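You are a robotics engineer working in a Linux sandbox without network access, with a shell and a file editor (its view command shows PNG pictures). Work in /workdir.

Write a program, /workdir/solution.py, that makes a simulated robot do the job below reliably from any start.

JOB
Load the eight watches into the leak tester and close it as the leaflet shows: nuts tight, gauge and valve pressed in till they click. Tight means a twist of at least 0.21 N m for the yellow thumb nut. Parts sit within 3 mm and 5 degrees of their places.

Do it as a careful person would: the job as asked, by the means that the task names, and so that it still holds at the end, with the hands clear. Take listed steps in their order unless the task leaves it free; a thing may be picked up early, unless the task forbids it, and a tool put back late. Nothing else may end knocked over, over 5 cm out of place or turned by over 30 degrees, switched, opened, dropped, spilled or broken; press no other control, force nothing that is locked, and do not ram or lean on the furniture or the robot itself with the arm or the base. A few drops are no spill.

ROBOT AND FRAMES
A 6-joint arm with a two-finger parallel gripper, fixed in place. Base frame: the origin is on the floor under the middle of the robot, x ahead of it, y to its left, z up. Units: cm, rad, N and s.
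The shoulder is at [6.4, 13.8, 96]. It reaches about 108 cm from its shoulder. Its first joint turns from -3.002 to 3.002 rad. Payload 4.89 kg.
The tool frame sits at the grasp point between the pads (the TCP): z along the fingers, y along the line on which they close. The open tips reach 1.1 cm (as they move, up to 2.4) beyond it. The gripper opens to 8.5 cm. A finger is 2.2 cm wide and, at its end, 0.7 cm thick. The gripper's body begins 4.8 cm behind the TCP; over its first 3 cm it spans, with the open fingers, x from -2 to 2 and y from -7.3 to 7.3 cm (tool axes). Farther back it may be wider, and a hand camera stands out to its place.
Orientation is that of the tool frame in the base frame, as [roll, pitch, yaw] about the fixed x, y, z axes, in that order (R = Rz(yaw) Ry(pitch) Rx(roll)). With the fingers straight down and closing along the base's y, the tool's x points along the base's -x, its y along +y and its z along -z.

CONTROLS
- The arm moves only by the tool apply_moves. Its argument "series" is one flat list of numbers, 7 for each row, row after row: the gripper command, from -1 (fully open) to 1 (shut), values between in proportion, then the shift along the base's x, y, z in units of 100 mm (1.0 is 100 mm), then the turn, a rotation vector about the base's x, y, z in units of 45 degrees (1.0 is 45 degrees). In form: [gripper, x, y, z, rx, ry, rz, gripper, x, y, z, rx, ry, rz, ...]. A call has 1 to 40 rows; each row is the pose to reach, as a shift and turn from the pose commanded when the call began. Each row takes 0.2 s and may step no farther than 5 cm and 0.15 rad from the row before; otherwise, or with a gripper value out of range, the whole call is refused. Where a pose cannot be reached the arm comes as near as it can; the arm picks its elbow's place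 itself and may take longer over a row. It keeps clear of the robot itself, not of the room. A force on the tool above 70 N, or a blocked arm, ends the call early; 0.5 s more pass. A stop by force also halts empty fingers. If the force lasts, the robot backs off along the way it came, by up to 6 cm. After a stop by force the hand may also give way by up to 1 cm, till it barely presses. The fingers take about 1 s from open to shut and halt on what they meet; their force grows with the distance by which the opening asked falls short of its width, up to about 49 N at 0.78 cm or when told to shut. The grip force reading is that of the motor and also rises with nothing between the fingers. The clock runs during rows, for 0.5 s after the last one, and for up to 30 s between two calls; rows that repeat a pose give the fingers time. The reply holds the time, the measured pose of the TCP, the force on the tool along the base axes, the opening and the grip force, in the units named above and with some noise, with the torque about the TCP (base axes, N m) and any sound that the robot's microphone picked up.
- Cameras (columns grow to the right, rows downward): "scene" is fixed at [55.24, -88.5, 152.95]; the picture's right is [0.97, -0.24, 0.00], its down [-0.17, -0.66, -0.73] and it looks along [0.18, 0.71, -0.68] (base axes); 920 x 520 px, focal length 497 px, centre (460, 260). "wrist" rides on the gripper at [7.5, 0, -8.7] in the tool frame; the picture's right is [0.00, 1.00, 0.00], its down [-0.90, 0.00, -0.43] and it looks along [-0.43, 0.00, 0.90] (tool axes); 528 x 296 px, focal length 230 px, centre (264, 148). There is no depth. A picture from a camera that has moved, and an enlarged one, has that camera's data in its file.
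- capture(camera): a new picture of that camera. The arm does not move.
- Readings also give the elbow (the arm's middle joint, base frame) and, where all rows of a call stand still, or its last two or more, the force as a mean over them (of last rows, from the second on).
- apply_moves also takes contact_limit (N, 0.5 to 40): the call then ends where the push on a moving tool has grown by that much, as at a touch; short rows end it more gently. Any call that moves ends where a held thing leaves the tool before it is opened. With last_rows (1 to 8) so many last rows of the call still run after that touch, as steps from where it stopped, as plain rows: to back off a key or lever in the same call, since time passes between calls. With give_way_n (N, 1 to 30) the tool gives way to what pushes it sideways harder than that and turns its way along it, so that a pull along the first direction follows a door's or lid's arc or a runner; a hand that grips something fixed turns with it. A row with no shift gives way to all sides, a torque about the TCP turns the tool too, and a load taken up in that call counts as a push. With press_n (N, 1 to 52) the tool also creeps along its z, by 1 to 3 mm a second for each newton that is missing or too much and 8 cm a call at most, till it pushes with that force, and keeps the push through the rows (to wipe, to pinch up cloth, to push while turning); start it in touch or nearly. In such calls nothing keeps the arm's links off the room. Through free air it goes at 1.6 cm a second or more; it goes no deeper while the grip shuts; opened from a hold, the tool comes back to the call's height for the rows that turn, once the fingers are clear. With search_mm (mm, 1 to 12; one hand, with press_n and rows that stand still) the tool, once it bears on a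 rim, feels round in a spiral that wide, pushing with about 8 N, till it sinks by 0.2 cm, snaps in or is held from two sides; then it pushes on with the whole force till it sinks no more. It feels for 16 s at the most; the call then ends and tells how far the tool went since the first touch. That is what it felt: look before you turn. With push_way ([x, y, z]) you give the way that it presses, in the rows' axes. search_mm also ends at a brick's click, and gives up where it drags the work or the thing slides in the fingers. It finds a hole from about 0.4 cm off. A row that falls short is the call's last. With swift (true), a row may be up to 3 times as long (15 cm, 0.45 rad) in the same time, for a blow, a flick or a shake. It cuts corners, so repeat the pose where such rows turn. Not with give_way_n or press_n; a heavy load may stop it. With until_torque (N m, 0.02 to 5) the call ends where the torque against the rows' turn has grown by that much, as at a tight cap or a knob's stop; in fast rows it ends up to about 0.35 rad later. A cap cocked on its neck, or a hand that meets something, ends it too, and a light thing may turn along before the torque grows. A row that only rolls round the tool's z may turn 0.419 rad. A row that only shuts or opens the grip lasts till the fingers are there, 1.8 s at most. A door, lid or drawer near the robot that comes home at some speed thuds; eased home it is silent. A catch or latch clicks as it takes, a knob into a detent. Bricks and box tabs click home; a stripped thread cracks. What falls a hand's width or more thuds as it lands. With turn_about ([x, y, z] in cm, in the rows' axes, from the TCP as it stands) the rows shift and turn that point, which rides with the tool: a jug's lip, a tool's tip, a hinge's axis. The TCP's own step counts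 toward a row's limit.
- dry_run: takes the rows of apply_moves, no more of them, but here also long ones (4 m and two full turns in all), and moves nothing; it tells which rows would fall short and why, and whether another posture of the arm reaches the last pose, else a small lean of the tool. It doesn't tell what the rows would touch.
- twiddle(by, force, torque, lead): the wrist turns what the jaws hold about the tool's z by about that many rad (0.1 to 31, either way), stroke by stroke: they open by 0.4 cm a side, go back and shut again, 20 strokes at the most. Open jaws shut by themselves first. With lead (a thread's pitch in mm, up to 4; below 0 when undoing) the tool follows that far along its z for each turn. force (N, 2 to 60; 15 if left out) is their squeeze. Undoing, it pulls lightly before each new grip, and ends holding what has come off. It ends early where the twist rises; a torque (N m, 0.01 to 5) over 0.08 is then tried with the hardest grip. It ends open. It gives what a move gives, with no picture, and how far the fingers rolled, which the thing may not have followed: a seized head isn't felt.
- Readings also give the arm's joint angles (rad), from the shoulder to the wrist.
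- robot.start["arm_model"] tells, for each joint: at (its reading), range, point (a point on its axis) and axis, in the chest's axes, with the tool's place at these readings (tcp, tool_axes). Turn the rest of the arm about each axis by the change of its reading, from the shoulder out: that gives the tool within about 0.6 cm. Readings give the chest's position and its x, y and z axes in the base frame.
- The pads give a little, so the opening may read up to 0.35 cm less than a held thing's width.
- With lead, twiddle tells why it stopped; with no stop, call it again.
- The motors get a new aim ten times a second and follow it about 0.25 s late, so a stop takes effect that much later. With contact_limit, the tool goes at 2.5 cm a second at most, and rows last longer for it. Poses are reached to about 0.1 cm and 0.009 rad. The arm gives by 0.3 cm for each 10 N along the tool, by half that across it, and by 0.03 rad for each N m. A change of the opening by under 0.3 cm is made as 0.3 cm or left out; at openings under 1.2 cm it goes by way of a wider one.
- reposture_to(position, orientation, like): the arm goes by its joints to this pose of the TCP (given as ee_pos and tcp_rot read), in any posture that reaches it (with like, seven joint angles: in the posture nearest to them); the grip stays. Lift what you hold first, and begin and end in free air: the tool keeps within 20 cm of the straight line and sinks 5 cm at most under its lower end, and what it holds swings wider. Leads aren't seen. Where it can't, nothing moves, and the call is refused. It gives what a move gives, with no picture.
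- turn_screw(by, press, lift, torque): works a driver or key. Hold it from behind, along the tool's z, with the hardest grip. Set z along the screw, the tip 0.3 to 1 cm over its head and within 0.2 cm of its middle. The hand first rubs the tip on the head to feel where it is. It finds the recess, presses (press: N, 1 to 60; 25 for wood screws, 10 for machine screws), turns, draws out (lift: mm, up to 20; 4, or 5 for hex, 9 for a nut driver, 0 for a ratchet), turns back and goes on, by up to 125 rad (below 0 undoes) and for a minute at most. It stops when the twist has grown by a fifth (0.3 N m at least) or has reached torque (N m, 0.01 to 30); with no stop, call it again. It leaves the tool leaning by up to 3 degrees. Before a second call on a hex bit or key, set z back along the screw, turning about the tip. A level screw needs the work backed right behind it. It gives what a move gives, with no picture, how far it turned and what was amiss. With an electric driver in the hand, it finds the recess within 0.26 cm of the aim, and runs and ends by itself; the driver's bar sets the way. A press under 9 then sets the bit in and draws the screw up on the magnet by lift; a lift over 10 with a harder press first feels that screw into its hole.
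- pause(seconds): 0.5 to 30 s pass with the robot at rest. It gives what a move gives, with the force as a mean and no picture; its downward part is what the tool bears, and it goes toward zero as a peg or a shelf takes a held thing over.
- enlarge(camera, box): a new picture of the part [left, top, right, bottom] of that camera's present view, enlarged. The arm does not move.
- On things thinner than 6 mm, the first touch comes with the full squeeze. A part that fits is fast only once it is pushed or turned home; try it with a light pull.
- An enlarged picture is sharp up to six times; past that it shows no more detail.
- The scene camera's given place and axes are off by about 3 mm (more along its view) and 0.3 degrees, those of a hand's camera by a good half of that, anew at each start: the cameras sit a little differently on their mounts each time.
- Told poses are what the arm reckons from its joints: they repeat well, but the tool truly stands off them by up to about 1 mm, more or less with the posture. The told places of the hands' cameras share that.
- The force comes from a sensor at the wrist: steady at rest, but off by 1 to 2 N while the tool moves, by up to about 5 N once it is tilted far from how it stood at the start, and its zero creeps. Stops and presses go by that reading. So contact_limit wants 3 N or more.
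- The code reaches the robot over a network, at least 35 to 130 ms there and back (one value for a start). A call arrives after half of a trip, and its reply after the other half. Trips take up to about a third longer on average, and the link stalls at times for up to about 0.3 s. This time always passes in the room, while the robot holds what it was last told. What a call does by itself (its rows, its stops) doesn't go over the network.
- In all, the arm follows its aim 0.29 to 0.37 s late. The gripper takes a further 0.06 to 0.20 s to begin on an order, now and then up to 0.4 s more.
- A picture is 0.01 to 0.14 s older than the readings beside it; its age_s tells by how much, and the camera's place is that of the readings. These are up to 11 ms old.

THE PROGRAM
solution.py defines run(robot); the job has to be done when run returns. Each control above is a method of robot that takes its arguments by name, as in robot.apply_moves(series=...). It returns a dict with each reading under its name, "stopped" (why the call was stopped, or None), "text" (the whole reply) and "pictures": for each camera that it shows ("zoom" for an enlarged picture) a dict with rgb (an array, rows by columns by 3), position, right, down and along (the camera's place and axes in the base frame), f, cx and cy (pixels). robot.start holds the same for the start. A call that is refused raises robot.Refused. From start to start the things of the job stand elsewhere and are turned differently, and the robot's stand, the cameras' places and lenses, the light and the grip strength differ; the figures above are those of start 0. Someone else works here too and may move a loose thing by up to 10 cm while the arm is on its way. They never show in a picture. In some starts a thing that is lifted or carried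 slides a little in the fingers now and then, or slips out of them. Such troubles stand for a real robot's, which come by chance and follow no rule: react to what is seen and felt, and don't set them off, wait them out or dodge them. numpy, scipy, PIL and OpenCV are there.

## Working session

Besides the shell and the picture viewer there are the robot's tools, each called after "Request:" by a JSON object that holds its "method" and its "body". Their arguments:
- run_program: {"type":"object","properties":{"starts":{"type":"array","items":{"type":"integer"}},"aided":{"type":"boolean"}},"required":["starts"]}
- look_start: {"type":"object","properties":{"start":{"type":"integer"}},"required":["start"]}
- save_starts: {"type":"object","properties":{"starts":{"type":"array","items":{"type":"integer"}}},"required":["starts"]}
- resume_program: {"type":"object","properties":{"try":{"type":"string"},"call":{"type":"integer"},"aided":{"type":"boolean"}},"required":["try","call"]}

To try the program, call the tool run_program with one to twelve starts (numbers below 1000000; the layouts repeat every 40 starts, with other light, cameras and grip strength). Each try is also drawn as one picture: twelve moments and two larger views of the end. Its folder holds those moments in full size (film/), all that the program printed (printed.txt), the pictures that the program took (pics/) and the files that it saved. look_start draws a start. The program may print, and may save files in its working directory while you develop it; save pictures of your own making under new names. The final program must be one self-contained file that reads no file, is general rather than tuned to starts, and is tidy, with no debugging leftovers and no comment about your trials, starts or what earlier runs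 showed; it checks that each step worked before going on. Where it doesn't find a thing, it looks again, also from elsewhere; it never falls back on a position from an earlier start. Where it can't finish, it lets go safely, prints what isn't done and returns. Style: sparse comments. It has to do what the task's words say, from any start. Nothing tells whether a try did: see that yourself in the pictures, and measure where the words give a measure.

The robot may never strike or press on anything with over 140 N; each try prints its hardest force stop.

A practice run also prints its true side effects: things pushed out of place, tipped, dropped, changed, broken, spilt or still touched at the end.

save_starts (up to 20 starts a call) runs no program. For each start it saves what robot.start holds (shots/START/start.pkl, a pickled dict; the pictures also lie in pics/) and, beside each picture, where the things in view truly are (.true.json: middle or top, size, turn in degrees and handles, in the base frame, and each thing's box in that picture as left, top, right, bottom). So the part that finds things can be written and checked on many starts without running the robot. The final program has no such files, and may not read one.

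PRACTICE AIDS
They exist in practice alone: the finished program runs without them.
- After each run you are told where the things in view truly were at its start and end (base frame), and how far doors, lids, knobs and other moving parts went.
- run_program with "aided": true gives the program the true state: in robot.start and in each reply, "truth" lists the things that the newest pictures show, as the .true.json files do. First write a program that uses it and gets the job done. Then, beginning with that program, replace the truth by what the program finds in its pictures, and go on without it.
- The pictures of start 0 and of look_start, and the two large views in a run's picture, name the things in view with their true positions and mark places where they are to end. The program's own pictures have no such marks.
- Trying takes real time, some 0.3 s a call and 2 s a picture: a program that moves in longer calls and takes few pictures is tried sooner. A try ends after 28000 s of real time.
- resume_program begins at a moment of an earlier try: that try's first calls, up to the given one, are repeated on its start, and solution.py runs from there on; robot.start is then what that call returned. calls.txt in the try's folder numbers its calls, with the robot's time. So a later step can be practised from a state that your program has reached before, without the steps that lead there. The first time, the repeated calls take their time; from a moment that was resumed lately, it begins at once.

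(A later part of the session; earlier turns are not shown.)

```bash
cd /workdir && cat src/5_plan.py src/6_hand.py
```

```text
# Width between the pads, height of the fingertips over the foot, distance from the axis, number of headings.
HOLDS = {"ring": (0.94, 0.08, 7.28, 24), "barrel": (0.61, 5.3, 7.145, 24), "disc": (2.4, 0.85, 0, 4),
         "watch": (3.9, 0.2, 0, 2), "spacer": (2.4, 0.25, 0, 12), "lid": (3.0, 1.5, 0, 12),
         "nut": (2.9, 0.55, 0, 14), "gauge": (4.4, 2.0, 0, 12), "valve": (2.0, 2.2, 0, 12)}
LEANS = (0.0, 0.15, 0.3, 0.45, 0.6, 0.75, 0.9)
# The tilts at which a part may be set down, best first. From the small ones it tips upright.
RESTS = {"watch": (0.0, 0.5, 1.1, PI / 2, PI), "nut": (0.0, 0.35, PI / 2, PI), "spacer": (0.0, 0.7, PI / 2),
         "valve": (LYING["valve"][0][0], PI), "gauge": (LYING["gauge"][0][0], 0.0, PI / 2, PI)}


class Grip:
    """A way to hold a part: the tool's pose in the part's frame, the part's width, and a cost."""

    def __init__(self, tool, width, cost):
        self.tool, self.width, self.cost = tool, width, cost

    def before(self, part, distance):
        """A tool pose on the way in to a part; a barrel on its side is entered through its open end."""
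        pick = part.pose @ self.tool
        endwise = part.kind == "barrel" and tilt_of(part.pose) > 0.7
        return pick @ frame(-UP * 1.4 * distance) if endwise else above(pick, distance)

    def like(self, other):
        _, across, along = (self.tool[:3, :3] * other.tool[:3, :3]).sum(0)
        return abs(across) > 0.93 and along > 0.96 and np.linalg.norm((self.tool - other.tool)[:3, 3]) < 0.6


def pinch(spot, yaw, lean, width):
    """The tool with the lowest corner of its pads at the height of a spot and the pads over it."""
    R = pointing(yaw, lean)
    tip = spot + heading(yaw) * 1.1 * np.cos(lean) * np.clip(lean / 0.8, -1, 1) + UP * 1.1 * abs(np.sin(lean))
    return frame(tip - R[:, 2] * tip_reach(width), R)


def upright_across(axis):
    return unit(UP - axis * axis[2])


def above(pick, height):
    """A pose on the way down to a pick, along which the fingers pass the part."""
    return shifted(pick, upright_across(pick[:3, 1]) * height)


def lying_grips(kind, pose, final):
    found, stem = [], bearing(-pose[:3, 2])
    spots = ((3.1, 2.0), (1.45, 1.6), (3.9, 2.0), (-0.2, 0.9)) if kind == "valve" else ((2.8, 4.4), (3.2, 4.4))
    for rank, (along, width) in enumerate(spots[:1] if final else spots):
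        middle = carry(pose, UP * along)
        for lean in np.arange(-0.6, 0.9, 0.1):
            rest = abs(tilt_of(pose) - lean)
            depth = 0.5 + 0.11 * along if kind == "valve" else 0.9 + 0.6 * abs(np.sin(lean)) - 0.3 * rank
            for side in (1, -1) if rest < 0.87 or not final else ():
                tool = pinch(middle - UP * depth, stem + (side < 0) * PI, side * lean, width)
                cost = 0.5 * abs(lean) + (1.2 * rest if final else 0.3 * rank) + 0.1 * (side * lean > 0)
                found.append(Grip(inverse(pose) @ tool, width, cost))
    if kind == "valve" and not final:
        for yaw, aside, lean in product((stem + PI / 2, stem - PI / 2), (0.0, 0.8, -0.8), (0.0, 0.4, -0.4)):
            tool = pinch(carry(pose, UP * 1.9) + heading(yaw) * aside - UP * 0.7, yaw, lean, 3.8)
            found.append(Grip(inverse(pose) @ tool, 3.8, 1.2 + 0.3 * abs(aside) + abs(lean)))
    return found


def standing_grips(kind, final):
    width, low, radius, count = HOLDS[kind]
    if not final and kind in ("watch", "disc"):
        count *= 2
    if not final and kind in ("watch", "spacer", "nut"):
        low = 0.15
    leans = LEANS if not final else LEANS[:5] if kind in ("lid", "gauge", "valve") else LEANS[:1]
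    lifts = (0.0, {"ring": 0.15, "watch": 0.27}[kind]) if kind in ("ring", "watch") else (0.0,)
    found, both_ways = [], {side * lean for lean in leans for side in (1, -1)}
    for lean, k, offset, lift in product(both_ways, range(count), {radius, -radius}, lifts):
        yaw, across = k * 2 * PI / count, 3.3 if kind == "watch" and count == 4 and k % 2 else width
        tool = pinch(heading(yaw + PI / 2) * offset + UP * (low + lift), yaw, lean, across)
        found.append(Grip(tool, across, 2 * abs(lean) + 0.1 * (lean < 0) + 0.2 * (across != width) + 1.5 * (lift > 0)))
    return found


def tumbled_grips(kind, pose):
    shape, R, found = SHAPES[kind], pose[:3, :3], []
    pinches = [(R[:, 2], shape.height / 2, shape.height, 1.0)]
    if kind == "watch":
        pinches += [(R[:, 1], 0.55, 3.9, 0.0), (R[:, 0], 0.55, 3.3, 0.5)]
    else:
        level = unit(np.cross(UP + [1e-6, 0, 0], R[:, 2]))
        pinches += [(turned(R[:, 2] * a) @ level, WAISTS[kind], HOLDS[kind][0], 0.0) for a in np.arange(9) * PI / 9]
    for axis, height, width, cost in (p for p in pinches if abs(p[0][2]) < 0.7):
        middle, up = carry(pose, UP * height), upright_across(axis)
        local = inverse(pose) @ frame(middle, np.column_stack([np.cross(axis, up), axis, up]))
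        deepest = min(((middle - carry(pose, shape.cloud)) @ up).max() - 0.15, 0.9)
        asides = (0.0, 0.5, -0.5, 1.0, -1.0) if kind == "watch" else (0.0, 0.4, -0.4)
        depths = np.arange(deepest, -0.2, -0.28)
        for yaw, lean, depth, aside in product((0.0, PI), np.arange(-1.0, 0.9, 0.2), depths, asides):
            more = 0.5 * abs(lean) + 2 * abs(axis[2]) + 3 * (deepest - depth) + 1.2 * abs(aside)
            found.append(Grip(local @ pinch([aside, 0, -depth], yaw, lean, width), width, 0.8 + cost + more))
    return found


def grips(kind, pose, final):
    """The ways to take a part, cheapest first; by the final ones it can be fitted."""
    tilt, found = tilt_of(pose), []
    if kind in LYING and 0.4 < tilt < 1.75:
        found += lying_grips(kind, pose, final)
    elif tilt < 0.75 or kind in LARGE:
        found += standing_grips(kind, final)
    if kind in SMALL and not final:
        found += tumbled_grips(kind, pose)
    return sorted(found, key=lambda grip: grip.cost)


def rest_turn(kind, grip, tilt):
    """How a held part is turned to be set down with a tilt, and how awkward that is for the hand."""
    a = np.arange(4) * PI / 2 if kind == "watch" else bearing(grip.tool[:3, 1]) + np.arange(24) * PI / 12
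    up = (heading(a) * np.sin(tilt) + UP * np.cos(tilt)) @ grip.tool[:3, :3]
    lean = np.arctan2(-up[:, 0], -up[:, 2])
    foot = ((SHAPES[kind].hull - grip.tool[:3, 3]) @ grip.tool[:3, :3] @ up.T).min(0)
    tips = (hand_corners(grip.width)[[0, 4]] @ up.T).min((0, 1))
    possible = (lean > -1.1) & (lean < 0.92) & (abs(up[:, 1]) < 0.4) & (foot - tips < 0.25)
    cost = np.where(possible, 0.3 * abs(lean) + 3 * abs(up[:, 1]), np.inf)
    return turned(heading(a[cost.argmin()] - PI / 2) * tilt), cost.min()


def laid(kind, R, spot):
    shape = SHAPES[kind]
    return frame(spot - R[:, 2] * [1, 1, 0] * shape.height / 2 - UP * (shape.cloud @ R[2]).min(), R)


def distance_to_hand(T, width, points):
    local, boxes = (points - T[:3, 3]) @ T[:3, :3], hand_boxes(width)
    x, y, z = local.T
    local = local[(abs(y) < 9.0) & (abs(x) < np.where(z < -6.7, 11.0, 3.5)) & (z < 4.0), None]
    outside = np.maximum(np.maximum(boxes[:, 0] - local, local - boxes[:, 1]), 0)
    return np.sqrt((outside ** 2).sum(2).min(initial=2.25))


@lru_cache(maxsize=None)
def hand_corners(width):
    return np.array([box_corners(box) for box in hand_boxes(width)])


def room(T, width, gap, points, floor):
    """The clearance of the hand coming down to a pose with a gap on either side of a part."""
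    lowest = np.minimum(*(carry(T, hand_corners(w))[..., 2].min(1) for w in (width, width + 2 * gap)))
    tips, rest = lowest[[0, 1, 4, 5]].min(), np.delete(lowest, [0, 1, 4, 5]).min()
    if tips < floor + 0.02:
        return 0.0
    points = points[points[:, 2] > min(tips, rest - 1.0) - 0.02]
    clear, wide = rest - floor - 0.5, width + 2 * gap
    for height, opening in ((0, wide), (0, width), (1.2, wide), (2.5, wide), (6, wide)):
        if clear > 0:
            clear = min(clear, distance_to_hand(above(T, height), opening, points))
    return clear


class Plan:
    def __init__(self, part, grip, gap, goal, cost, final):
        self.part, self.grip, self.gap, self.goal, self.cost, self.final = part, grip, gap, goal, cost, final


class Planner:
    def __init__(self, arm, bench):
        self.arm, self.bench = arm, bench

    def arm_clear(self, T):
        under = self.arm.underside(T)
        if under[:, 2].min() > self.bench.z + 14:
            return True
        return (under[:, 2] > self.bench.relief()[cells_of(under, 2)] + 1.0).all()

    def pick_cost(self, pose, grip, points, barred=()):
        """The cost of a pick and the gap to leave at each finger."""
        T = pose @ grip.tool
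        reached = tilt_of(T) > 2.0 and self.arm.reaches(T, 1.0) and self.arm.reaches(above(T, 4.0), 0.6)
        if reached and not any(map(grip.like, barred)):
            for gap in (0.8, 0.45, 0.25):
                clear = room(T, grip.width, gap, points, self.bench.z)
                if clear > min(0.3, 0.6 * gap) and self.arm_clear(T):
                    return 0.3 / clear + (0.8 - gap) + self.roll_cost(T), gap
        return np.inf, 0.0

    def roll_cost(self, T):
        roll = abs(self.arm.roll(T))
        return 0.04 * roll + max(0.0, roll - 2.7)

    def best_goal(self, kind, grip, goals, others=()):
        best = np.inf, None
        for goal in goals:
            T = (shifted(goal, UP * (BOSS_TOP - PLATE_TOP)) if kind == "ring" else goal) @ grip.tool
            cost = self.roll_cost(T) + 0.2 * max(0.0, 3.0 - self.arm.spare(T))
            if cost + 0.2 < best[0] and self.arm.reaches(T, -3.0 if kind == "nut" else 1.0):
                points = self.bench.obstacles(goal[:3, 3], others)
                points = points[np.linalg.norm(points[:, :2] - goal[:2, 3], axis=1) > 0.8]
                clear = room(shifted(T, UP * 0.3 * (kind == "watch")), grip.width, 0.3, points, self.bench.z)
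                if clear > 0.25 and cost + 0.3 / clear < best[0] and self.arm_clear(T):
                    best = cost + 0.3 / clear, goal
        return best

    def direct(self, part, goals, pose=None):
        pose, barred, best = (part.pose, part.barred, None) if pose is None else (pose, (), None)
        points = self.bench.obstacles(pose[:3, 3], self.bench.things(part))
        for grip in grips(part.kind, pose, True):
            if best and grip.cost + 0.4 >= best.cost:
                break
            cost, gap = self.pick_cost(pose, grip, points, barred)
            if cost + grip.cost + 0.2 < (best.cost if best else np.inf):
                more, goal = self.best_goal(part.kind, grip, goals, self.bench.things(part))
                if cost + grip.cost + more < (best.cost if best else np.inf):
                    best = Plan(part, grip, gap, goal, cost + grip.cost + more, True)
        return best

    def free_poses(self, part, grip, tilt):
        R, cost = rest_turn(part.kind, grip, tilt)
        facing = bearing((part.pose @ grip.tool)[:3, 1]) - bearing(R @ grip.tool[:3, 1])
        for spot in self.bench.free_spots(part, self.arm.hip)[:40] if np.isfinite(cost) else []:
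            for turn in np.array([0, 1, -1, 2, -2, 3, -3, 4, -4, 5, -5, 6]) * PI / 6:
                pose = laid(part.kind, turned(UP * (facing + turn)) @ R, spot)
                if self.clear_for(Fit(part.kind, pose), grip, part):
                    yield pose

    def clear_for(self, part, grip, but=None):
        T = part.pose @ grip.tool
        if not (self.arm.reaches(T, 3.0) and self.arm_clear(T)):
            return False
        points = self.bench.obstacles(part.middle, self.bench.things(but), 35.0)
        free = np.linalg.norm((points - part.middle)[:, :2], axis=1) > SHAPES[part.kind].radius + 1.0
        return free.all() and room(T, grip.width, 0.8, points, self.bench.z - 0.3) > 0.8

    def leaned(self, goal, grip):
        """A goal at the edge of the arm's reach, tipped just enough for the hand to get there."""
        axis = heading(bearing(goal[:3, 3] - self.arm.hip) - PI / 2)
        for lean in np.arange(0.0, 0.15, 0.005):
            T = about(goal[:3, 3], axis * lean) @ goal
            if self.arm.spare(shifted(T, UP * 1.5) @ grip.tool) > 0.4:
                break
        return T

    def picks(self, part, pose, tilt):
        """Cost, gap and grip of the picks from a pose after which a part can be set down with a tilt."""
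        points = self.bench.obstacles(pose[:3, 3], self.bench.things(part), 35.0)
        choices = [(grip.cost + rest_turn(part.kind, grip, tilt)[1], grip) for grip in grips(part.kind, pose, False)]
        for cost, grip in sorted((c for c in choices if np.isfinite(c[0])), key=lambda c: c[0]):
            more, gap = self.pick_cost(pose, grip, points, part.barred if pose is part.pose else ())
            if np.isfinite(more):
                yield cost + more, gap, grip

    def indirect(self, part, goals):
        """A plan that lays a part down where it can be taken afresh, and nearer to upright if it has tumbled."""
        rests = RESTS.get(part.kind, (0.0,))
        for rank, tilt in enumerate(rests):
            if rank and tilt > tilt_of(part.pose) + 0.8:
                break
            for cost, gap, grip in sorted(islice(self.picks(part, part.pose, tilt), 30), key=lambda c: c[0])[:5]:
                for pose in islice(self.free_poses(part, grip, tilt), 12 if rank else 30):
                    onward = (any(self.picks(part, pose, better)) for better in rests[:rank])
                    if not goals or self.direct(part, goals, pose) or any(onward):
                        return Plan(part, grip, gap, pose, cost, False)
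        return None
class Load:
    """A held part: its pose in the tool frame and how it looked when it was taken."""

    def __init__(self, kind, pose, width, bias, support):
        self.kind, self.pose, self.width, self.bias, self.support = kind, pose, width, bias, support
        self.origin = None

    @property
    def grip(self):
        return Grip(inverse(self.pose), self.width, 0.0)


class Hand:
    def __init__(self, robot):
        self.robot, self.arm = robot, Arm(robot)
        self.optics = View(robot.start["pictures"]["wrist"])
        self.lens = inverse(self.arm.pose) @ self.optics.given
        self.mount, self.gain, self.level = np.eye(4), 1.0, 70.0
        self.bench, self.held = None, None

    def look(self, point=None, span=0.0):
        if point is None:
            picture = self.robot.capture(camera="wrist")["pictures"]["wrist"]
        else:
            q, size = carry(inverse(self.arm.pose @ self.lens @ self.mount), point), self.optics.size
            half = np.clip(span * self.optics.f / q[2] / size[1], 1 / 12, 0.49) * size
            middle = np.clip(q[:2] / q[2] * self.optics.f + self.optics.centre, half, size - half)
            box = [float(v) for v in (*(middle - half), *(middle + half))]
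            picture = self.robot.enlarge(camera="wrist", box=box)["pictures"]["zoom"]
        return View(picture, self.mount, self.gain, self.arm.pose, self.arm.width, self.level)

    def views_of(self, kind, T, held=False):
        """Close pictures of a part. A held part rides with the camera, so they are tied to the tool."""
        shape = SHAPES[kind]
        views = [self.look(shape.middle(T), shape.radius + 1.3)]
        for spot in carry(T, STUDS + UP * 1.4) if kind == "lid" else carry(T, [UP * 1.7]) if kind == "disc" else []:
            if views[0].sees(spot[None], [(kind, T)])[0]:
                views.append(self.look(spot, 2.2))
        for view in views if held else []:
            view.given = self.arm.pose @ self.lens
            view.remount(self.mount)
        return views

    def facing(self, point, distance, yaw, lean=0.0):
        for more in np.arange(0.0, 0.7, 0.1):
            R = turned(heading(bearing(point - self.arm.hip) - PI / 2) * more) @ pointing(yaw, lean)
            T = frame(point - R @ (self.lens[:3, 3] + distance * unit([-0.24, 0, 0.97])), R)
            if self.arm.spare(T) > 1.0:
                break
        return self.arm.within(T, 1.0)

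    def face(self, point, distance, yaw, lean=0.0):
        for farther in (0, 8, 16, 24):
            T = self.raised(self.facing(point, distance + farther, yaw, lean))
            if self.leaflet_gap([T]) > 5.0:
                break
        self.travel(self.arm.within(T))

    def views_around(self, point, span, start):
        choices, views, sights = [], [], []
        probes = point + np.vstack([UP * 0.8, heading(np.arange(6) * PI / 3) * span / 4 + UP * 0.3])
        for yaw, lean in product(start + np.arange(8) * PI / 4, (0.35, 0.0)):
            T = self.raised(self.facing(point, max(30.0, 2.4 * span), yaw, lean))
            if self.arm.reaches(T) and self.leaflet_gap([T]) > 5.0:
                eye, hidden = carry(T, self.lens[:3, 3]), np.zeros(len(probes), bool)
                for kind, S in self.bench.tester:
                    hidden |= SHAPES[kind].hides(carry(inverse(S), probes), carry(inverse(S), eye), 0.0)
                choices.append((T, unit(eye - point), 0.3 * lean - 1.2 * hidden.mean()))
        for _ in range(min(3, len(choices))):
            T, sight, _ = max(choices, key=lambda c: c[2] + min([0.8] + [np.linalg.norm(c[1] - s) for s in sights]))
            sights.append(sight)
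            self.travel(T)
            views.append(self.look(point, span))
        return views

    @property
    def load(self):
        return [(self.held.kind, self.arm.pose @ self.held.pose)] if self.held else []

    def body(self):
        points = [hand_corners(1.0)[0]]
        for box in hand_boxes(self.arm.width):
            axes = [np.linspace(low, high, int((high - low) / 1.6) + 2) for low, high in box.T]
            points.append(np.stack(np.meshgrid(*axes), -1).reshape(-1, 3))
        if self.held:
            points.append(carry(self.held.pose, SHAPES[self.held.kind].cloud))
        return np.vstack(points)

    def raised(self, T, over=0.0):
        lack = max(self.bench.ceiling, over) - np.vstack([carry(T, self.body()), self.arm.underside(T)])[:, 2].min()
        return shifted(T, UP * max(lack, 0.0))

    def over_all(self, way):
        """A way with one rise and one fall that keeps a load clear of all that is known."""
        relief, body, need = self.bench.relief(), self.body(), []
        for T in way:
            P = np.vstack([carry(T, body), self.arm.underside(T)])
            lack = (relief[cells_of(P, 2)] + 1.5 - P[:, 2]).max()
            need.append(np.clip(T[2, 3] + lack, T[2, 3], self.raised(T)[2, 3]))
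        need = np.max([need, np.append(need[1:], 0), np.append(0, need[:-1])], axis=0)
        need = np.minimum(np.maximum.accumulate(need), np.maximum.accumulate(need[::-1])[::-1])
        return [shifted(T, UP * (z - T[2, 3])) for T, z in zip(way, need)]

    def leaflet_gap(self, poses):
        if not len(self.bench.leaflet):
            return np.inf
        body = self.body()
        return cKDTree(self.bench.leaflet).query(np.vstack([carry(T, body) for T in poses]))[0].min()

    def go(self, *goals, **options):
        stopped = self.arm.move(*goals, **options)
        if self.held and (self.arm.empty or "left the tool" in (stopped or "")):
            raise Slipped
        return stopped

    def travel(self, goal):
        arm = self.arm
        for pull in (0.0, 6.0, 12.0, 20.0):
            ends = [shifted(T, -pull * heading(bearing(T[:3, 3] - arm.hip))) for T in (arm.aim, goal)]
            across = arm.steps(*ends, 2.0 if self.held else 3.8)
            way = [arm.aim] + arm.steps(arm.aim, ends[0], 2.0) + across + arm.steps(ends[1], goal, 2.0)
            way = [arm.within(T, 0.5) for T in (self.over_all(way) if self.held else map(self.raised, way))]
            if self.leaflet_gap(way) > min(3.0, self.leaflet_gap([way[0], way[-1]]) - 0.1):
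                break
        first, last = (shifted(T, UP * min(4.0, high[2, 3] - T[2, 3]))
                       for T, high in ((arm.aim, way[0]), (goal, way[-1])))
        path = [arm.aim, first, *way, last, goal]
        path = [b for a, b in zip(path, path[1:]) if np.linalg.norm(a - b) > 0.01]
        if path and self.go(*path, rest=2, pace=2.5 if self.held else 4.0):
            raise Setback("the arm was stopped on its way")
        arm.resync()

    def withdraw(self, over=0.0):
        self.travel(self.arm.within(self.raised(self.arm.aim, over), 0.5))

    def close_on(self, part, grip, final):
        """Shuts the fingers and measures how the part sits between them; False if it is not there."""
        self.arm.open(grip.width - 0.3 if part.kind in ("watch", "spacer", "nut") else 0.0)
        log("closed", self.arm.width, self.arm.state["grasp_force"])  #DBG
        if self.arm.empty or not grip.width - 0.5 < self.arm.width < grip.width + 0.3:
            return False
        tool, near = self.arm.pose, self.bench.near(part)
        views = self.views_of(part.kind, part.pose, True)
        fit = refit(views, part.kind, part.pose, near, part.inspected)
        if part.inspected and tilt_of(part.pose) < 1.0:
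            shifts = [refine(views, part.kind, fit.pose, LOOSE, near, reach) for reach in (0.15, 0.4)]
            fit = max(fit, *shifts, key=lambda fit: fit.support)
        free = refine(views, part.kind, fit.pose, LOOSE, others=near, reach=0.08)
        log("gripped", fit, "free", show(inverse(fit.pose) @ free.pose), "in tool", show(inverse(tool) @ fit.pose @ grip.tool))  #DBG
        keep("grip", views, part.kind, fit.pose)  #DBG
        bias = inverse(free.pose) @ fit.pose
        self.held = Load(part.kind, inverse(tool) @ fit.pose, self.arm.width, bias, fit.support)
        if part.kind == "watch" and final and crown_side(views[0], fit.pose) < 0:
            self.held.pose, self.held.bias = self.held.pose @ HALF_TURN, HALF_TURN @ self.held.bias @ HALF_TURN
        if part.kind in LARGE and not self.bench.on_tester(part.middle, 1.0):
            self.held.origin = fit.pose
        self.bench.vacate(part)
        return True

    def has_slid(self):
        """Measures the load again and tells whether it has moved in the fingers."""
        held, tool = self.held, self.arm.pose
        was, axes = tool @ held.pose, tool[:3, :3]
        views = self.views_of(held.kind, was, True)
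        fits = [refine(views, held.kind, was, LOOSE, reach=reach) for reach in (0.08, 0.3)]
        if max(fit.support for fit in fits) < 0.9 * held.support:
            pads = carry(tool, UP * (tip_reach(held.width) - 0.5))
            swings = [about(pads, axes[:, 1] * angle) @ was for angle in 0.5 * np.sinh(np.arange(-15, 16) * 0.12)]
            if held.kind in ("disc", "lid", "nut"):
                swings += [was @ frame(yaw=angle) for angle in np.arange(-12, 13) * 0.03]
            for T in scan(views[:1], held.kind, swings, grid(1.2, 17, axes[:, 0], axes[:, 2]), 0.15, keep=4):
                fits.append(refine(views, held.kind, T, LOOSE, reach=0.2))
        best, same = max(fits, key=lambda fit: fit.support), judge(views, held.kind, was)
        now = best.pose @ held.bias
        slid = best.support > same.support + 0.04 and displacement(held.kind, was, now) > 0.1
        log("in hand", best, "same %.2f of %.2f" % (same.support, held.support), "change", show(inverse(was) @ now), "SLID" if slid else "")  #DBG
        keep("hand", views, held.kind, was)  #DBG
        if slid:
            held.pose = inverse(tool) @ now
        return slid

    def holding_at(self, goal, height=0.0):
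        return shifted(goal, UP * height) @ inverse(self.held.pose)

    def height_over(self, goal):
        return self.load[0][1][2, 3] - goal[2, 3]

    def lower(self, goal, start, force=6.0):
        """Brings the load down onto its goal till it touches; returns the height that is left."""
        if not self.go(self.holding_at(goal, start), pace=0.5, contact_limit=force):
            self.arm.resync()
            self.go(self.holding_at(goal, -0.6), pace=0.4, contact_limit=force, rest=0)
        log("lowered", show(inverse(goal) @ self.load[0][1]), self.arm.state["force"])  #DBG
        return self.height_over(goal)

    def press(self, force, rows=8, stroke=0 * UP, **options):
        """Pushes straight down, draws the hand through a stroke, then eases off."""
        arm, down = self.arm, [0.0, 0.0, -1.0]
        self.go(*[arm.aim] * rows, shifted(arm.aim, stroke), pace=0.4, rest=0, press_n=force, push_way=down, **options)
        arm.aim = arm.pose
        self.go(arm.aim, rest=5, press_n=2.0, push_way=down)
        arm.aim = arm.pose

    def push_at(self, poses, clearance, force=0.0, stroke=0 * UP):
        """Touches or presses with the shut fingers at the first of some poses that has room; False if none has."""
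        arm, bench = self.arm, self.bench
        points = bench.obstacles(poses[0][:3, 3], bench.things())
        for T in poses:
            over, way = shifted(T, UP * 2.8), [shifted(T, share * stroke) for share in (0.0, 0.3, 0.6, 1.0)]
            free = (arm.reaches(S, 1.0) and room(S, 0, 0, points, bench.z) > clearance for S in way)
            if arm.reaches(over) and all(free):
                arm.open(0.0)
                self.travel(over)
                if self.go(T, pace=0.4, contact_limit=10.0, rest=0) and force:
                    self.press(force, 15, stroke)
                self.go(shifted(over, arm.pose[:3, 3] * [1, 1, 0] - T[:3, 3] * [1, 1, 0]))
                self.withdraw()
                arm.open(5.0)
                return True
        return False

    def let_go(self, gap=0.3):
        width, self.held = self.held.width, None
        self.arm.open(width + 0.2 + 2 * gap)
```

```bash
cd /workdir && cat src/3_arm.py src/4_bench.py src/7_scout.py
```

```text
class Arm:
    def __init__(self, robot):
        self.robot, self.state = robot, robot.start
        model = robot.start["arm_model"]
        point, side = np.array(model["point"]), np.array(model["axis"][1])

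        def length(a, b):
            return np.linalg.norm(np.cross(point[b] - point[a], side))

        self.hip = point[0] + robot.start["chest position"]
        self.offset = (point[5] - point[0]) @ side
        self.span, self.wrist = length(1, 3) + length(3, 4), length(4, 6) * np.sqrt(0.5)
        self.tool = np.linalg.norm(np.array(model["tcp"]) - point[6]) + self.wrist
        self.roll_limit = model["range"][6][1] - 0.06
        self.aim, self.grip, self.heard = self.pose, -1.0, ""

    @property
    def pose(self):
        return frame(self.state["ee_pos"], Rotation.from_euler("xyz", self.state["tcp_rot"]).as_matrix())

    @property
    def width(self):
        return self.state["grip_width"]

    def posture(self, p, z):
        """The wrist's centre from the hip, the arm's heading and the way of the link before the wrist."""
        centre = p - self.tool * z - self.hip
        swing = bearing(centre) - np.arcsin(min(1.0, self.offset / np.linalg.norm(centre[:2])))
        return centre, swing, unit(np.cross(z, heading(swing + PI / 2)))

    def underside(self, T):
        centre, swing, link = self.posture(T[:3, 3], T[:3, 2])
        joint, aside = centre - self.wrist * link, -self.offset * heading(swing + PI / 2)
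        spine = np.array([centre, joint, joint + aside / 2] + [(joint + aside) * k for k in (1.0, 0.9, 0.8, 0.7)])
        ball = np.vstack([-UP * 5.5, heading(np.arange(6) * PI / 3) * 4.5 - UP * 3.5])
        return (self.hip + spine[:, None] + ball).reshape(-1, 3)

    def solve(self, p, z):
        """Spare reach, and the tool's x axis at zero roll, for a TCP and finger direction."""
        centre, swing, link = self.posture(p, z)
        joint = centre - self.wrist * link
        reach = np.hypot(joint @ heading(swing), joint[2])
        return min(self.span - reach, reach - 18.0), -link

    def roll(self, T):
        zero = self.solve(T[:3, 3], T[:3, 2])[1]
        return np.arctan2(np.cross(zero, T[:3, 0]) @ T[:3, 2], zero @ T[:3, 0])

    def spare(self, T):
        return self.solve(T[:3, 3], T[:3, 2])[0]

    def reaches(self, T, margin=0.5):
        return self.spare(T) > margin and abs(self.roll(T)) < self.roll_limit

    def within(self, T, margin=0.8):
        for _ in range(12):
            lack = margin - self.spare(T)
            if lack > 0.01:
                T = shifted(T, -lack * heading(bearing(T[:3, 3] - self.hip)))
        return T

    def between(self, A, B, t):
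        p = A[:3, 3] + t * (B[:3, 3] - A[:3, 3])
        turn, roll = rotvec(B[:3, :3] @ A[:3, :3].T), self.roll(B) - self.roll(A)
        if np.linalg.norm(turn) < 0.5 and abs(roll) < 2.0:
            return frame(p, turned(t * turn) @ A[:3, :3])
        z = unit(A[:3, 2] + t * (B[:3, 2] - A[:3, 2]))
        x = turned(z * (self.roll(A) + t * roll)) @ self.solve(p, z)[1]
        return frame(p, np.column_stack([x, np.cross(z, x), z]))

    def steps(self, A, B, pace):
        turn = max(np.linalg.norm(rotvec(B[:3, :3] @ A[:3, :3].T)), abs(self.roll(B) - self.roll(A)))
        n = int(np.ceil(max(np.linalg.norm(B[:3, 3] - A[:3, 3]) / pace, turn / 0.12, 1)))
        while True:
            poses = [self.between(A, B, (k + 1) / n) for k in range(n)]
            if all(np.linalg.norm(rotvec(b[:3, :3] @ a[:3, :3].T)) < 0.135 for a, b in zip([A] + poses, poses)):
                return poses
            n += 1 + n // 6

    def send(self, poses, **options):
        start, rows = self.aim, []
        for T in poses:
            turn = rotvec(T[:3, :3] @ start[:3, :3].T)
            rows += [self.grip, *(T[:3, 3] - start[:3, 3]) / 10, *turn / (PI / 4)]
        self.state = self.robot.apply_moves(series=[float(v) for v in rows], **options)
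        self.aim = poses[-1]
        self.heard += "".join(line for line in self.state["text"].splitlines() if line.startswith("heard"))
        log("  move", len(poses), options, np.round(self.aim[:3, 3], 2), self.state["ee_pos"], self.state["force"], self.width, self.state["stopped"] and self.state["stopped"][:70], extra(self.state))  #DBG
        return self.state["stopped"]

    def move(self, *goals, pace=4.0, rest=1, **options):
        """Goes through the goals; returns why the arm stopped early, or None."""
        poses = []
        for goal in goals:
            poses += self.steps(poses[-1] if poses else self.aim, goal, pace)
        poses = [self.within(T, 0.1) for T in poses]
        poses += poses[-1:] * rest
        while poses:
            n, start = 1, self.aim
            while n < min(len(poses), 40) and np.linalg.norm(rotvec(poses[n][:3, :3] @ start[:3, :3].T)) < 2.0:
                n += 1
            stopped = self.send(poses[:n], **options)
            if stopped:
                self.aim = self.nearest([start] + poses[:n])
                return stopped
            poses = poses[n:]
        return None

    def nearest(self, poses):
        here, best = self.pose, []
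        for A, B in zip(poses, poses[1:]):
            way = B[:3, 3] - A[:3, 3]
            t = np.clip((here[:3, 3] - A[:3, 3]) @ way / (way @ way + 1e-9), 0, 1)
            best.append(self.between(A, B, t))
        T = min(best, key=lambda T: np.linalg.norm(T - here))
        return T if np.linalg.norm(T - here) < 0.3 else here

    def resync(self):
        """In free air the tool stands where it is commanded."""
        here = self.pose
        off = np.linalg.norm(here[:3, 3] - self.aim[:3, 3])
        turn = np.linalg.norm(rotvec(here[:3, :3] @ self.aim[:3, :3].T))
        self.aim = self.between(self.aim, here, 1.0 if off > 0.14 or turn > 0.014 else 0.3)

    def open(self, width):
        self.grip = float(np.clip(1 - (width - 0.05) / 4.23, -1, 1))
        self.send([self.aim] * 3)

    @property
    def latched(self):
        """Whether a catch was heard to take, and not to let go again."""
        return max(self.heard.rfind("snap"), self.heard.rfind("click")) > self.heard.rfind("pop")

    @property
    def empty(self):
        """Whether the fingers have come as far as they were told to."""
        asked = 4.23 * (1 - self.grip) + 0.05
        return self.width < 0.2 or (self.width < asked + 0.06 and self.state["grasp_force"] < 10)
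COUNTS = {"ring": 1, "disc": 2, "lid": 1, "block": 1, "barrel": 1, "nut": 3, "spacer": 2, "valve": 1, "gauge": 1,
          "watch": 8}
CELLS = np.dstack(np.meshgrid(np.arange(-30.0, 130), np.arange(-120.0, 120), [BENCH], indexing="ij"))


def mat_cells(view):
    ahead = (CELLS - view.eye) @ view.pose[:3, 2] > 5
    return (view.sample(view.mask("mat"), view.project(CELLS)) > 0.6) & ahead


def cells_of(points, fine=1):
    cells = np.round((points[:, :2] - CELLS[0, 0, :2]) * fine).astype(int)
    return tuple(np.clip(cells, 0, np.array(CELLS.shape[:2]) * fine - 1).T)


def widened(image, cells):
    return cv2.dilate(image, cv2.getStructuringElement(cv2.MORPH_ELLIPSE, (2 * cells + 1,) * 2))


def largest(mask):
    count, labels, stats, _ = cv2.connectedComponentsWithStats(mask.astype(np.uint8))
    return labels == 1 + stats[1:, cv2.CC_STAT_AREA].argmax() if count > 1 else mask


def overlapping(kind, place, fits):
    body = {"lid": 7.4, "block": 2.0, "gauge": 1.0, "watch": 1.9}
    return [fit for fit in fits if np.linalg.norm((fit.middle - place)[:2])
            < 0.75 * sum(body.get(k, SHAPES[k].radius) for k in (kind, fit.kind))]


class Bench:
    """What is known to lie where: the tester with its fitted parts, the loose parts, the leaflet."""

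    def __init__(self, base):
        self.base, self.z = base, base[2, 3]
        self.loose, self.fitted, self.fixed = [], [], []
        self.mat = np.zeros(CELLS.shape[:2], bool)
        self.leaflet = np.zeros((0, 3))
        self.leaflet_foot, self.last_seen = None, {}

    def add_mat(self, view):
        self.mat |= cv2.morphologyEx(mat_cells(view).astype(np.uint8), cv2.MORPH_OPEN, np.ones((3, 3))) > 0
        self.outline = cv2.convexHull(CELLS[largest(self.mat)][:, :2].astype(np.float32))

    def inland(self, place):
        return cv2.pointPolygonTest(self.outline, (float(place[0]), float(place[1])), True)

    def find_leaflet(self, view):
        """Takes the lower edge of the large bare patch behind the tester for the leaflet's foot."""
        local = np.dstack(np.meshgrid(np.arange(12.5, 42, 0.5), np.arange(-32, 32, 0.5), [0.0], indexing="ij"))
        white = view.sample(view.mask("white") * view.uncovered(self.tester), view.project(carry(self.base, local)))
        patch = largest(cv2.morphologyEx((white > 0.5).astype(np.uint8), cv2.MORPH_OPEN, np.ones((2, 2))) > 0)
        hull = cv2.convexHull(local[patch][:, :2].astype(np.float32)) if patch.sum() > 150 else np.zeros((0, 1, 2))
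        corners = cv2.approxPolyDP(hull, 1.0, True)[:, 0] if len(hull) else []
        sides = [(a, b) for a, b in zip(corners, np.roll(corners, -1, 0))
                 if a[1] - b[1] > max(18, 2 * abs(a[0] - b[0]))]
        if sides:
            a, b = (np.append(p, 0.0) for p in max(sides, key=lambda side: side[0][1] - side[1][1]))
            along = unit(b - a)
            self.leaflet_foot = carry(self.base, [a - 2 * along, b + 2 * along])
            slope = self.base[:3, :3] @ np.cross(UP, along) * 0.45 + UP
            foot = np.linspace(*self.leaflet_foot, 45)
            self.leaflet = np.vstack([foot + slope * h for h in np.arange(0.0, 30.0)])
            log("leaflet", a, b)  #DBG

    def behind_leaflet(self, place):
        if self.leaflet_foot is None:
            return False
        a, b = self.leaflet_foot
        return np.cross(b - a, place - a)[2] > 0 and -0.15 < (place - a) @ (b - a) / ((b - a) @ (b - a)) < 1.15

    @property
    def tester(self):
        return [("base", self.base)] + self.fitted

    @property
    def fallen(self):
        return [fit for fit in self.loose if fit.inspected and self.on_tester(fit.middle, 1.0)]

    @property
    def ceiling(self):
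        tops = [carry(fit.pose, SHAPES[fit.kind].cloud)[:, 2].max() for fit in self.loose if fit.inspected]
        return max(tops + [self.z + STUD_TOP]) + 2.0

    def things(self, but=None):
        return self.tester + self.fixed + [(fit.kind, fit.pose) for fit in self.loose if fit is not but]

    def all_of(self, kind):
        return sorted((fit for fit in self.loose if fit.kind == kind), key=lambda fit: -fit.rank)

    def sure_of(self, kind):
        return [fit for fit in self.sure if fit.kind == kind]

    def lacking(self, kind):
        return self.wanted(kind) - len(self.sure_of(kind))

    def obstacles(self, near, things, reach=25.0):
        points = np.vstack([carry(T, SHAPES[kind].cloud) for kind, T in things] + [self.leaflet])
        return points[np.linalg.norm(points[:, :2] - near[:2], axis=1) < reach]

    def heights(self, things, fine):
        points = self.obstacles(self.base[:3, 3], things, 200.0)
        heights = np.full(np.array(self.mat.shape) * fine, self.z, np.float32)
        np.maximum.at(heights, cells_of(points, fine), points[:, 2])
        return heights

    def relief(self):
        """The height to stay above at each half centimetre. Any low part may be anywhere, the barrel near its place."""
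        barrels = [("barrel", shifted(fit.pose, 10 * heading(a)))
                   for fit in self.all_of("barrel") for a in np.arange(16) * PI / 8]
        return np.maximum(widened(self.heights(self.things() + barrels, 2), 3), self.z + 3.5)

    def landings(self, kind, eye, place):
        """Where a fallen part seen toward a place may have its middle: on what lies there, or caught higher."""
        path = eye + np.outer(np.arange(8.0, 120.0, 0.25), unit(place - eye))
        heights, shape = self.heights(self.tester + self.known, 1), SHAPES[kind]
        tops = cv2.medianBlur(heights, 3), widened(heights, int(shape.radius)) + 4.0 * (kind == "barrel")
        ends = [(path[:, 2] < top[cells_of(path)] + shape.height / 2 + 0.4).argmax() for top in tops]
        stride = 18 if kind in LARGE else 8
        return path[np.arange(ends[0], ends[1] - stride // 2, -stride)]

    def oddities(self, view, kind):
        things, colour, radius = self.tester + self.fixed + self.known, CUES[kind][0], SHAPES[kind].radius
        odd = view.mask("bare") * (1 - view.mask("blue")) * view.uncovered([(k, T) for k, T in things if k != "lid"])
        if colour in ("red", "orange", "gold", "blue"):
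            alike = [(k, T) for k, T in things if k in CUES and CUES[k][0] == colour]
            odd = np.maximum(odd, view.mask(colour) * view.uncovered(alike))
        odd, places = view.plan(odd, self.z + 1.0, 0.15)
        inside = np.zeros(self.mat.shape, np.uint8)
        cv2.fillConvexPoly(inside, (self.outline[:, 0] - CELLS[0, 0, :2])[:, ::-1].astype(np.int32), 1)
        inside = cv2.erode(inside, np.ones((3, 3)))[cells_of(places.reshape(-1, 3))].reshape(odd.shape)
        spots = blobs(odd * inside > 0.5, places, 0.4 * radius, 1.3 * radius + 1.5)
        return [spot for spot in spots if not self.behind_leaflet(spot)]

    def free_spots(self, part, hip):
        taken = ~self.mat
        taken[cells_of(self.obstacles(hip, self.things(part), 150.0))] = True
        space = cv2.distanceTransform((~taken).astype(np.uint8), cv2.DIST_L2, 5)[::2, ::2] - SHAPES[part.kind].radius
        spots, away = CELLS[::2, ::2] * [1, 1, 0] + UP * self.z, np.linalg.norm(CELLS[::2, ::2, :2] - hip[:2], axis=2)
        cost = np.linalg.norm(spots - part.middle, axis=2) - 6 * np.minimum(space, 5.0) + 10 * np.maximum(away - 86, 0)
        margin, farthest = (0.8, 97.0) if part.kind in LARGE else (2.0, 86.0)
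        good = (space > margin) & (away > 50) & (away < farthest)
        return spots[good][np.argsort(cost[good])]

    def near(self, fit):
        things = self.tester + [(other.kind, other.pose) for other in self.sure if other is not fit]
        return [(kind, T) for kind, T in things if apart(T, fit.pose) < SHAPES[kind].radius + 12]

    @property
    def sure(self):
        return [fit for fit in self.loose if fit.rank > 0.9]

    @property
    def known(self):
        return [(fit.kind, fit.pose) for fit in self.sure]

    def shown(self, view, fit, load):
        probes = fit.middle + 0.9 * min(SHAPES[fit.kind].radius, 7.4) * heading(np.arange(12) * PI / 6)
        return view.sees(probes, self.near(fit) + load).mean()

    def on_tester(self, place, margin=0.0):
        return abs(carry(inverse(self.base), place)[:2]).max() < 11.0 + margin

    def possible(self, place):
        return self.inland(place) > 0.5 and not self.behind_leaflet(place) and not self.on_tester(place)

    def update(self, view, load=()):
        load = list(load)
        for fit in list(self.loose):
            if self.shown(view, fit, load) > 0.8:
                again = settle([view], fit.kind, fit.pose, self.near(fit) + load)
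                unlike = again.merit < 0.35 and (again.support < 0.45 or again.colour < 0.3)
                if again.support < 0.3 if fit.inspected else unlike:
                    self.forget(fit)
                elif view.scale(fit.middle) > 0.9 * fit.scale and not fit.inspected:
                    fit.pose, fit.scale = again.pose, view.scale(fit.middle)
        for kinds in (LARGE, SMALL):
            sure, found = [fit for fit in self.sure if kinds is SMALL or fit.kind != "block"], []
            unknown = view.uncovered(self.tester + self.known + load + (self.fixed if kinds is SMALL else []))
            for kind in (kind for kind in kinds if self.wanted(kind, load)):
                for place, cue in seeds(view, kind, self.z, unknown):
                    if self.possible(place) and not overlapping(kind, place, sure):
                        fit = match(view, kind, place, self.z, 1.5 if kind == "gauge" else 0.9, self.tester + load)
                        fit.rank, fit.scale = fit.merit + 0.3 * cue, view.scale(place)
                        if self.possible(fit.middle) and self.shown(view, fit, load) > 0.6:
                            found.append(fit)
            for fit in sorted(found, key=lambda fit: -fit.rank):
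                rivals = overlapping(fit.kind, fit.middle, self.loose)
                if fit.rank > max([0.8 if kinds is LARGE else 0.62] + [rival.rank + 0.02 for rival in rivals]):
                    self.loose = [other for other in self.loose if other not in rivals] + [fit]
        self.loose = [fit for kind in COUNTS for k, fit in enumerate(self.all_of(kind))
                      if k < self.wanted(kind, load) or fit.rank > 0.9]

    def vacate(self, fit):
        self.loose.remove(fit)
        self.mat |= np.linalg.norm(CELLS[..., :2] - fit.middle[:2], axis=2) < SHAPES[fit.kind].radius + 1.5

    def forget(self, fit):
        log("forget", fit)  #DBG
        self.loose.remove(fit)
        self.last_seen[fit.kind] = fit.middle

    def examine(self, fit, views, afresh=False):
        """Measures a part in close pictures; False if they do not bear it out."""
        near = self.near(fit)
        best = refit(views, fit.kind, fit.pose, near, fit.inspected)
        if (afresh or best.merit < 0.7) and not fit.inspected:
            other = match(views[0], fit.kind, fit.middle, self.z, others=near)
            best = other if other.merit > best.merit + 0.05 else best
        log("close", best, "was", show(fit.pose))  #DBG
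        keep("close", views, fit.kind, best.pose)  #DBG
        if best.support < 0.45 if fit.inspected else best.merit < 0.7:
            self.forget(fit)
            return False
        fit.pose, fit.rank, fit.scale = best.pose, max(fit.rank, best.merit + 0.3), views[0].scale(fit.middle)
        return True

    def enter(self, fit):
        fit.rank, fit.inspected = 1.4, True
        if fit.kind in ("spacer", "barrel") and fit.pose[:3, 2] @ (UP - unit(fit.middle) * [0.2, 0.2, 0]) < 0:
            fit.pose = overturned(fit.kind, fit.pose)
        if tilt_of(fit.pose) * SHAPES[fit.kind].radius < 0.15 and abs(fit.pose[2, 3] - self.z) < 0.2:
            fit.pose = frame([*fit.pose[:2, 3], self.z], yaw=yaw_of(fit.pose))
        doubtful = overlapping(fit.kind, fit.middle, [other for other in self.loose if other not in self.sure])
        self.loose = [other for other in self.loose if other not in doubtful] + [fit]

    def neighbours(self, fit):
        gaps = [(apart(other.pose, fit.pose) - SHAPES[other.kind].radius, other) for other in self.loose
                if other is not fit and other.kind != "block"]
        return [other for gap, other in sorted(gaps, key=lambda pair: pair[0]) if gap < 8.0]

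    def wanted(self, kind, load=()):
        return COUNTS[kind] - sum(other == kind for other, _ in self.fitted + list(load))
class Scout:
    def __init__(self, hand):
        self.hand, self.arm, self.bench = hand, hand.arm, None
        self.reference, self.upset = None, False

    def find_tester(self):
        hand, scene = self.hand, View(self.hand.robot.start["pictures"]["scene"])
        mat = largest(mat_cells(scene))
        centre = np.median(CELLS[mat], axis=0) if mat.sum() > 500 else np.append(1.5 * self.arm.pose[:2, 3], BENCH)
        ahead = bearing(centre - self.arm.hip)
        for inward, aside in ((12, 0), (4, 25), (4, -25), (22, 0), (12, 50), (12, -50)):
            point = centre - inward * heading(ahead) + aside * heading(ahead + PI / 2)
            self.arm.move(hand.facing(point, 52, bearing(point - self.arm.hip), 0.1))
            view = hand.look()
            likely = seeds(view, "base", BENCH, view.uncovered([]))
            fits = [match(view, "base", place, BENCH, 2.0) for place, _ in likely]
            best = max((fit for fit in fits if fit.seen > 200), key=lambda fit: fit.support, default=None)
            log("base", best)  #DBG
            if best and best.support > 0.6:
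                plate = carry(best.pose, heading(np.arange(24) * PI / 12) * 8 + UP * PLATE_TOP)
                grey = np.median(view.sample(view.rgb, view.project(plate)), axis=0)
                hand.gain = grey.mean() / grey
                self.bench = hand.bench = Bench(best.pose)
                self.bench.add_mat(scene)
                return
        raise Trouble("the tester was not found")

    def survey(self):
        hand, bench, yaw = self.hand, self.bench, yaw_of(self.bench.base)
        for ahead in (14, 24):
            if bench.leaflet_foot is None:
                hand.face(carry(bench.base, (ahead, 0, 0)), 56, yaw, 0.15)
                view = hand.look()
                bench.add_mat(view)
                bench.find_leaflet(view)
        views = []
        for turn, lean in ((-1.5, 0.0), (-0.8, 0.5), (0.0, 0.0), (0.8, 0.5), (1.5, 0.0), (2.4, -0.45)):
            hand.face(carry(bench.base, UP * 2), 27, yaw + turn, lean)
            views.append(hand.look())
        hand.mount, bench.base = calibrate(views, bench.base)
        bench.z = bench.base[2, 3]
        keep("calib", views, "base", bench.base)  #DBG
        spots = carry(bench.base, [(-13, 36, 0), (8, 36, 0), (8, -3, 0), (-13, -3, 0), (-13, -43, 0), (8, -43, 0)])
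        hand.level = np.median([self.look_at(spot, 48, yaw).level for spot in spots])
        log("map", show(bench.base), hand.level, *["\n   %s r%.2f" % (fit, fit.rank) for fit in sorted(bench.loose, key=lambda f: f.kind)])  #DBG
        self.record()

    def look_at(self, point, distance, yaw):
        self.hand.face(point, distance, yaw, 0.05)
        view = self.hand.look(point, 0.32 * distance)
        self.bench.add_mat(view)
        self.bench.update(view)
        keep("scout", [view], "base", self.bench.base)  #DBG
        return view

    def top_view(self):
        middle = carry(self.bench.base, UP * 4)
        self.hand.face(middle, 38, yaw_of(self.bench.base) - 1.5, -0.2)
        return self.hand.look(middle, 14.5)

    def record(self):
        self.reference = self.top_view()

    def check_tester(self, kind, turn):
        bench, view = self.bench, self.top_view()
        steps = np.arange(-15.0, 15.0, 0.12)
        places = np.dstack(np.meshgrid(steps, steps, [3.0], indexing="ij")) + bench.base[:3, 3]
        free = np.minimum(*(v.sample(v.uncovered(bench.known), v.project(places)) for v in (view, self.reference)))
        spots = blobs(changed(view, self.reference, places) & (free > 0.5), places, 0.8, 30.0)
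        spots = [spot for spot in spots if bench.on_tester(spot, 2.0)]
        log("changes", np.round(spots, 1).tolist())  #DBG
        keep("top", [view, self.reference], kind, bench.base)  #DBG
        self.upset |= bool(spots)
        if spots and kind in LARGE and kind in bench.last_seen:
            self.inspect_from_above(kind, bench.last_seen[kind], turn)
        for spot in spots[:3]:
            if bench.lacking(kind) > 0:
                self.inspect(kind, bench.landings(kind, view.eye, spot), turn)

    def measure(self, kind, middles, turn=0.0, hints=()):
        """How a part lies that has its middle near one of some points, or None."""
        bench, shape = self.bench, SHAPES[kind]
        point = middles[0] + UP * min(2.0, (middles[-1][2] - middles[0][2]) / 2)
        views = self.hand.views_around(point, shape.radius + 3.2, yaw_of(bench.base) + turn)
        if len(views) < 2:
            return None
        others = [(other, T) for other, T in bench.tester + bench.known
                  if apart(T, frame(point)) < SHAPES[other].radius + 12]
        twins = [shape.middle(T) for other, T in others if other == kind]

        def possible(fit):
            sunk = bench.z - carry(fit.pose, shape.hull)[:, 2].min()
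            new = all(np.linalg.norm(fit.middle - twin) > 0.8 for twin in twins)
            return new and sunk < (0.6 if kind in LARGE else 0.35)

        fits = [polish(views, kind, T, others, 0.3) for T in hints]
        fits = list(filter(possible, fits + [other for fit in fits for other in lookalikes(views, fit, others)]))
        for middle in middles:
            if not any(fit.merit > 0.8 for fit in fits):
                fits += filter(possible, locate(views, kind, middle, others))
        best = max(fits, key=lambda fit: fit.evidence, default=Fit(kind, np.eye(4)))
        log("INSPECT", np.round(middles[0], 1), len(middles), best, truth_near(self.hand.robot, kind, point))  #DBG
        keep("inspect", views, kind, best.pose, middles, others)  #DBG
        good = best.support > (0.55 if kind == "watch" else 0.45) and best.colour > 0.55
        return best if good and best.seen > (150 if kind in LARGE else 40) else None

    def inspect(self, kind, middles, turn=0.0, hints=()):
        fit = self.measure(kind, middles, turn, hints)
        if fit:
            self.bench.enter(fit)

    def inspect_from_above(self, kind, place, turn):
        self.inspect(kind, self.bench.landings(kind, place + UP * 40, place), turn)

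    def search(self, kind):
        """Looks on the tester, where a part was last seen, and all over the mat, till all of its kind are known."""
        bench = self.bench
        last = bench.last_seen.get(kind, bench.base[:3, 3]) * [1, 1, 0] + UP * bench.z
        log("SEARCH", kind, bench.lacking(kind))  #DBG
        for turn, shift in ((0.0, 0.0), (1.5, 9.0), (-1.5, 4.0)):
            raster = [(x + shift, y + 2 * shift, 0) for x in range(-36, 37, 18) for y in range(-96, 97, 24)]
            spots = [p for p in carry(bench.base, raster) if bench.inland(p) > -2 and not bench.behind_leaflet(p)
                     and np.linalg.norm((p - self.arm.hip)[:2]) < 112]
            tried = []
            self.check_tester(kind, turn)
            for spot in [last] + sorted(spots, key=lambda p: np.linalg.norm(p - last)):
                if bench.lacking(kind) <= 0:
                    return
                view = self.look_at(spot, 36, yaw_of(bench.base) + turn)
                for place in sorted(bench.oddities(view, kind), key=lambda p: np.linalg.norm(p - last)):
                    if bench.lacking(kind) > 0 and all(np.linalg.norm(place - p) > 2.5 for p in tried):
                        tried.append(place)
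                        self.inspect(kind, bench.landings(kind, view.eye, place), turn)
                if spot is last and (kind in LARGE or bench.on_tester(last)) and bench.lacking(kind) > 0:
                    self.inspect_from_above(kind, last, turn)

    def finds_more(self, kind):
        lacking = self.bench.lacking(kind)
        if lacking > 0:
            self.search(kind)
        return self.bench.lacking(kind) < lacking

    def check_seat(self, place):
        for kind in self.bench.last_seen:
            if kind in SMALL and self.bench.lacking(kind) > 0:
                self.inspect_from_above(kind, place, 0.8)
```

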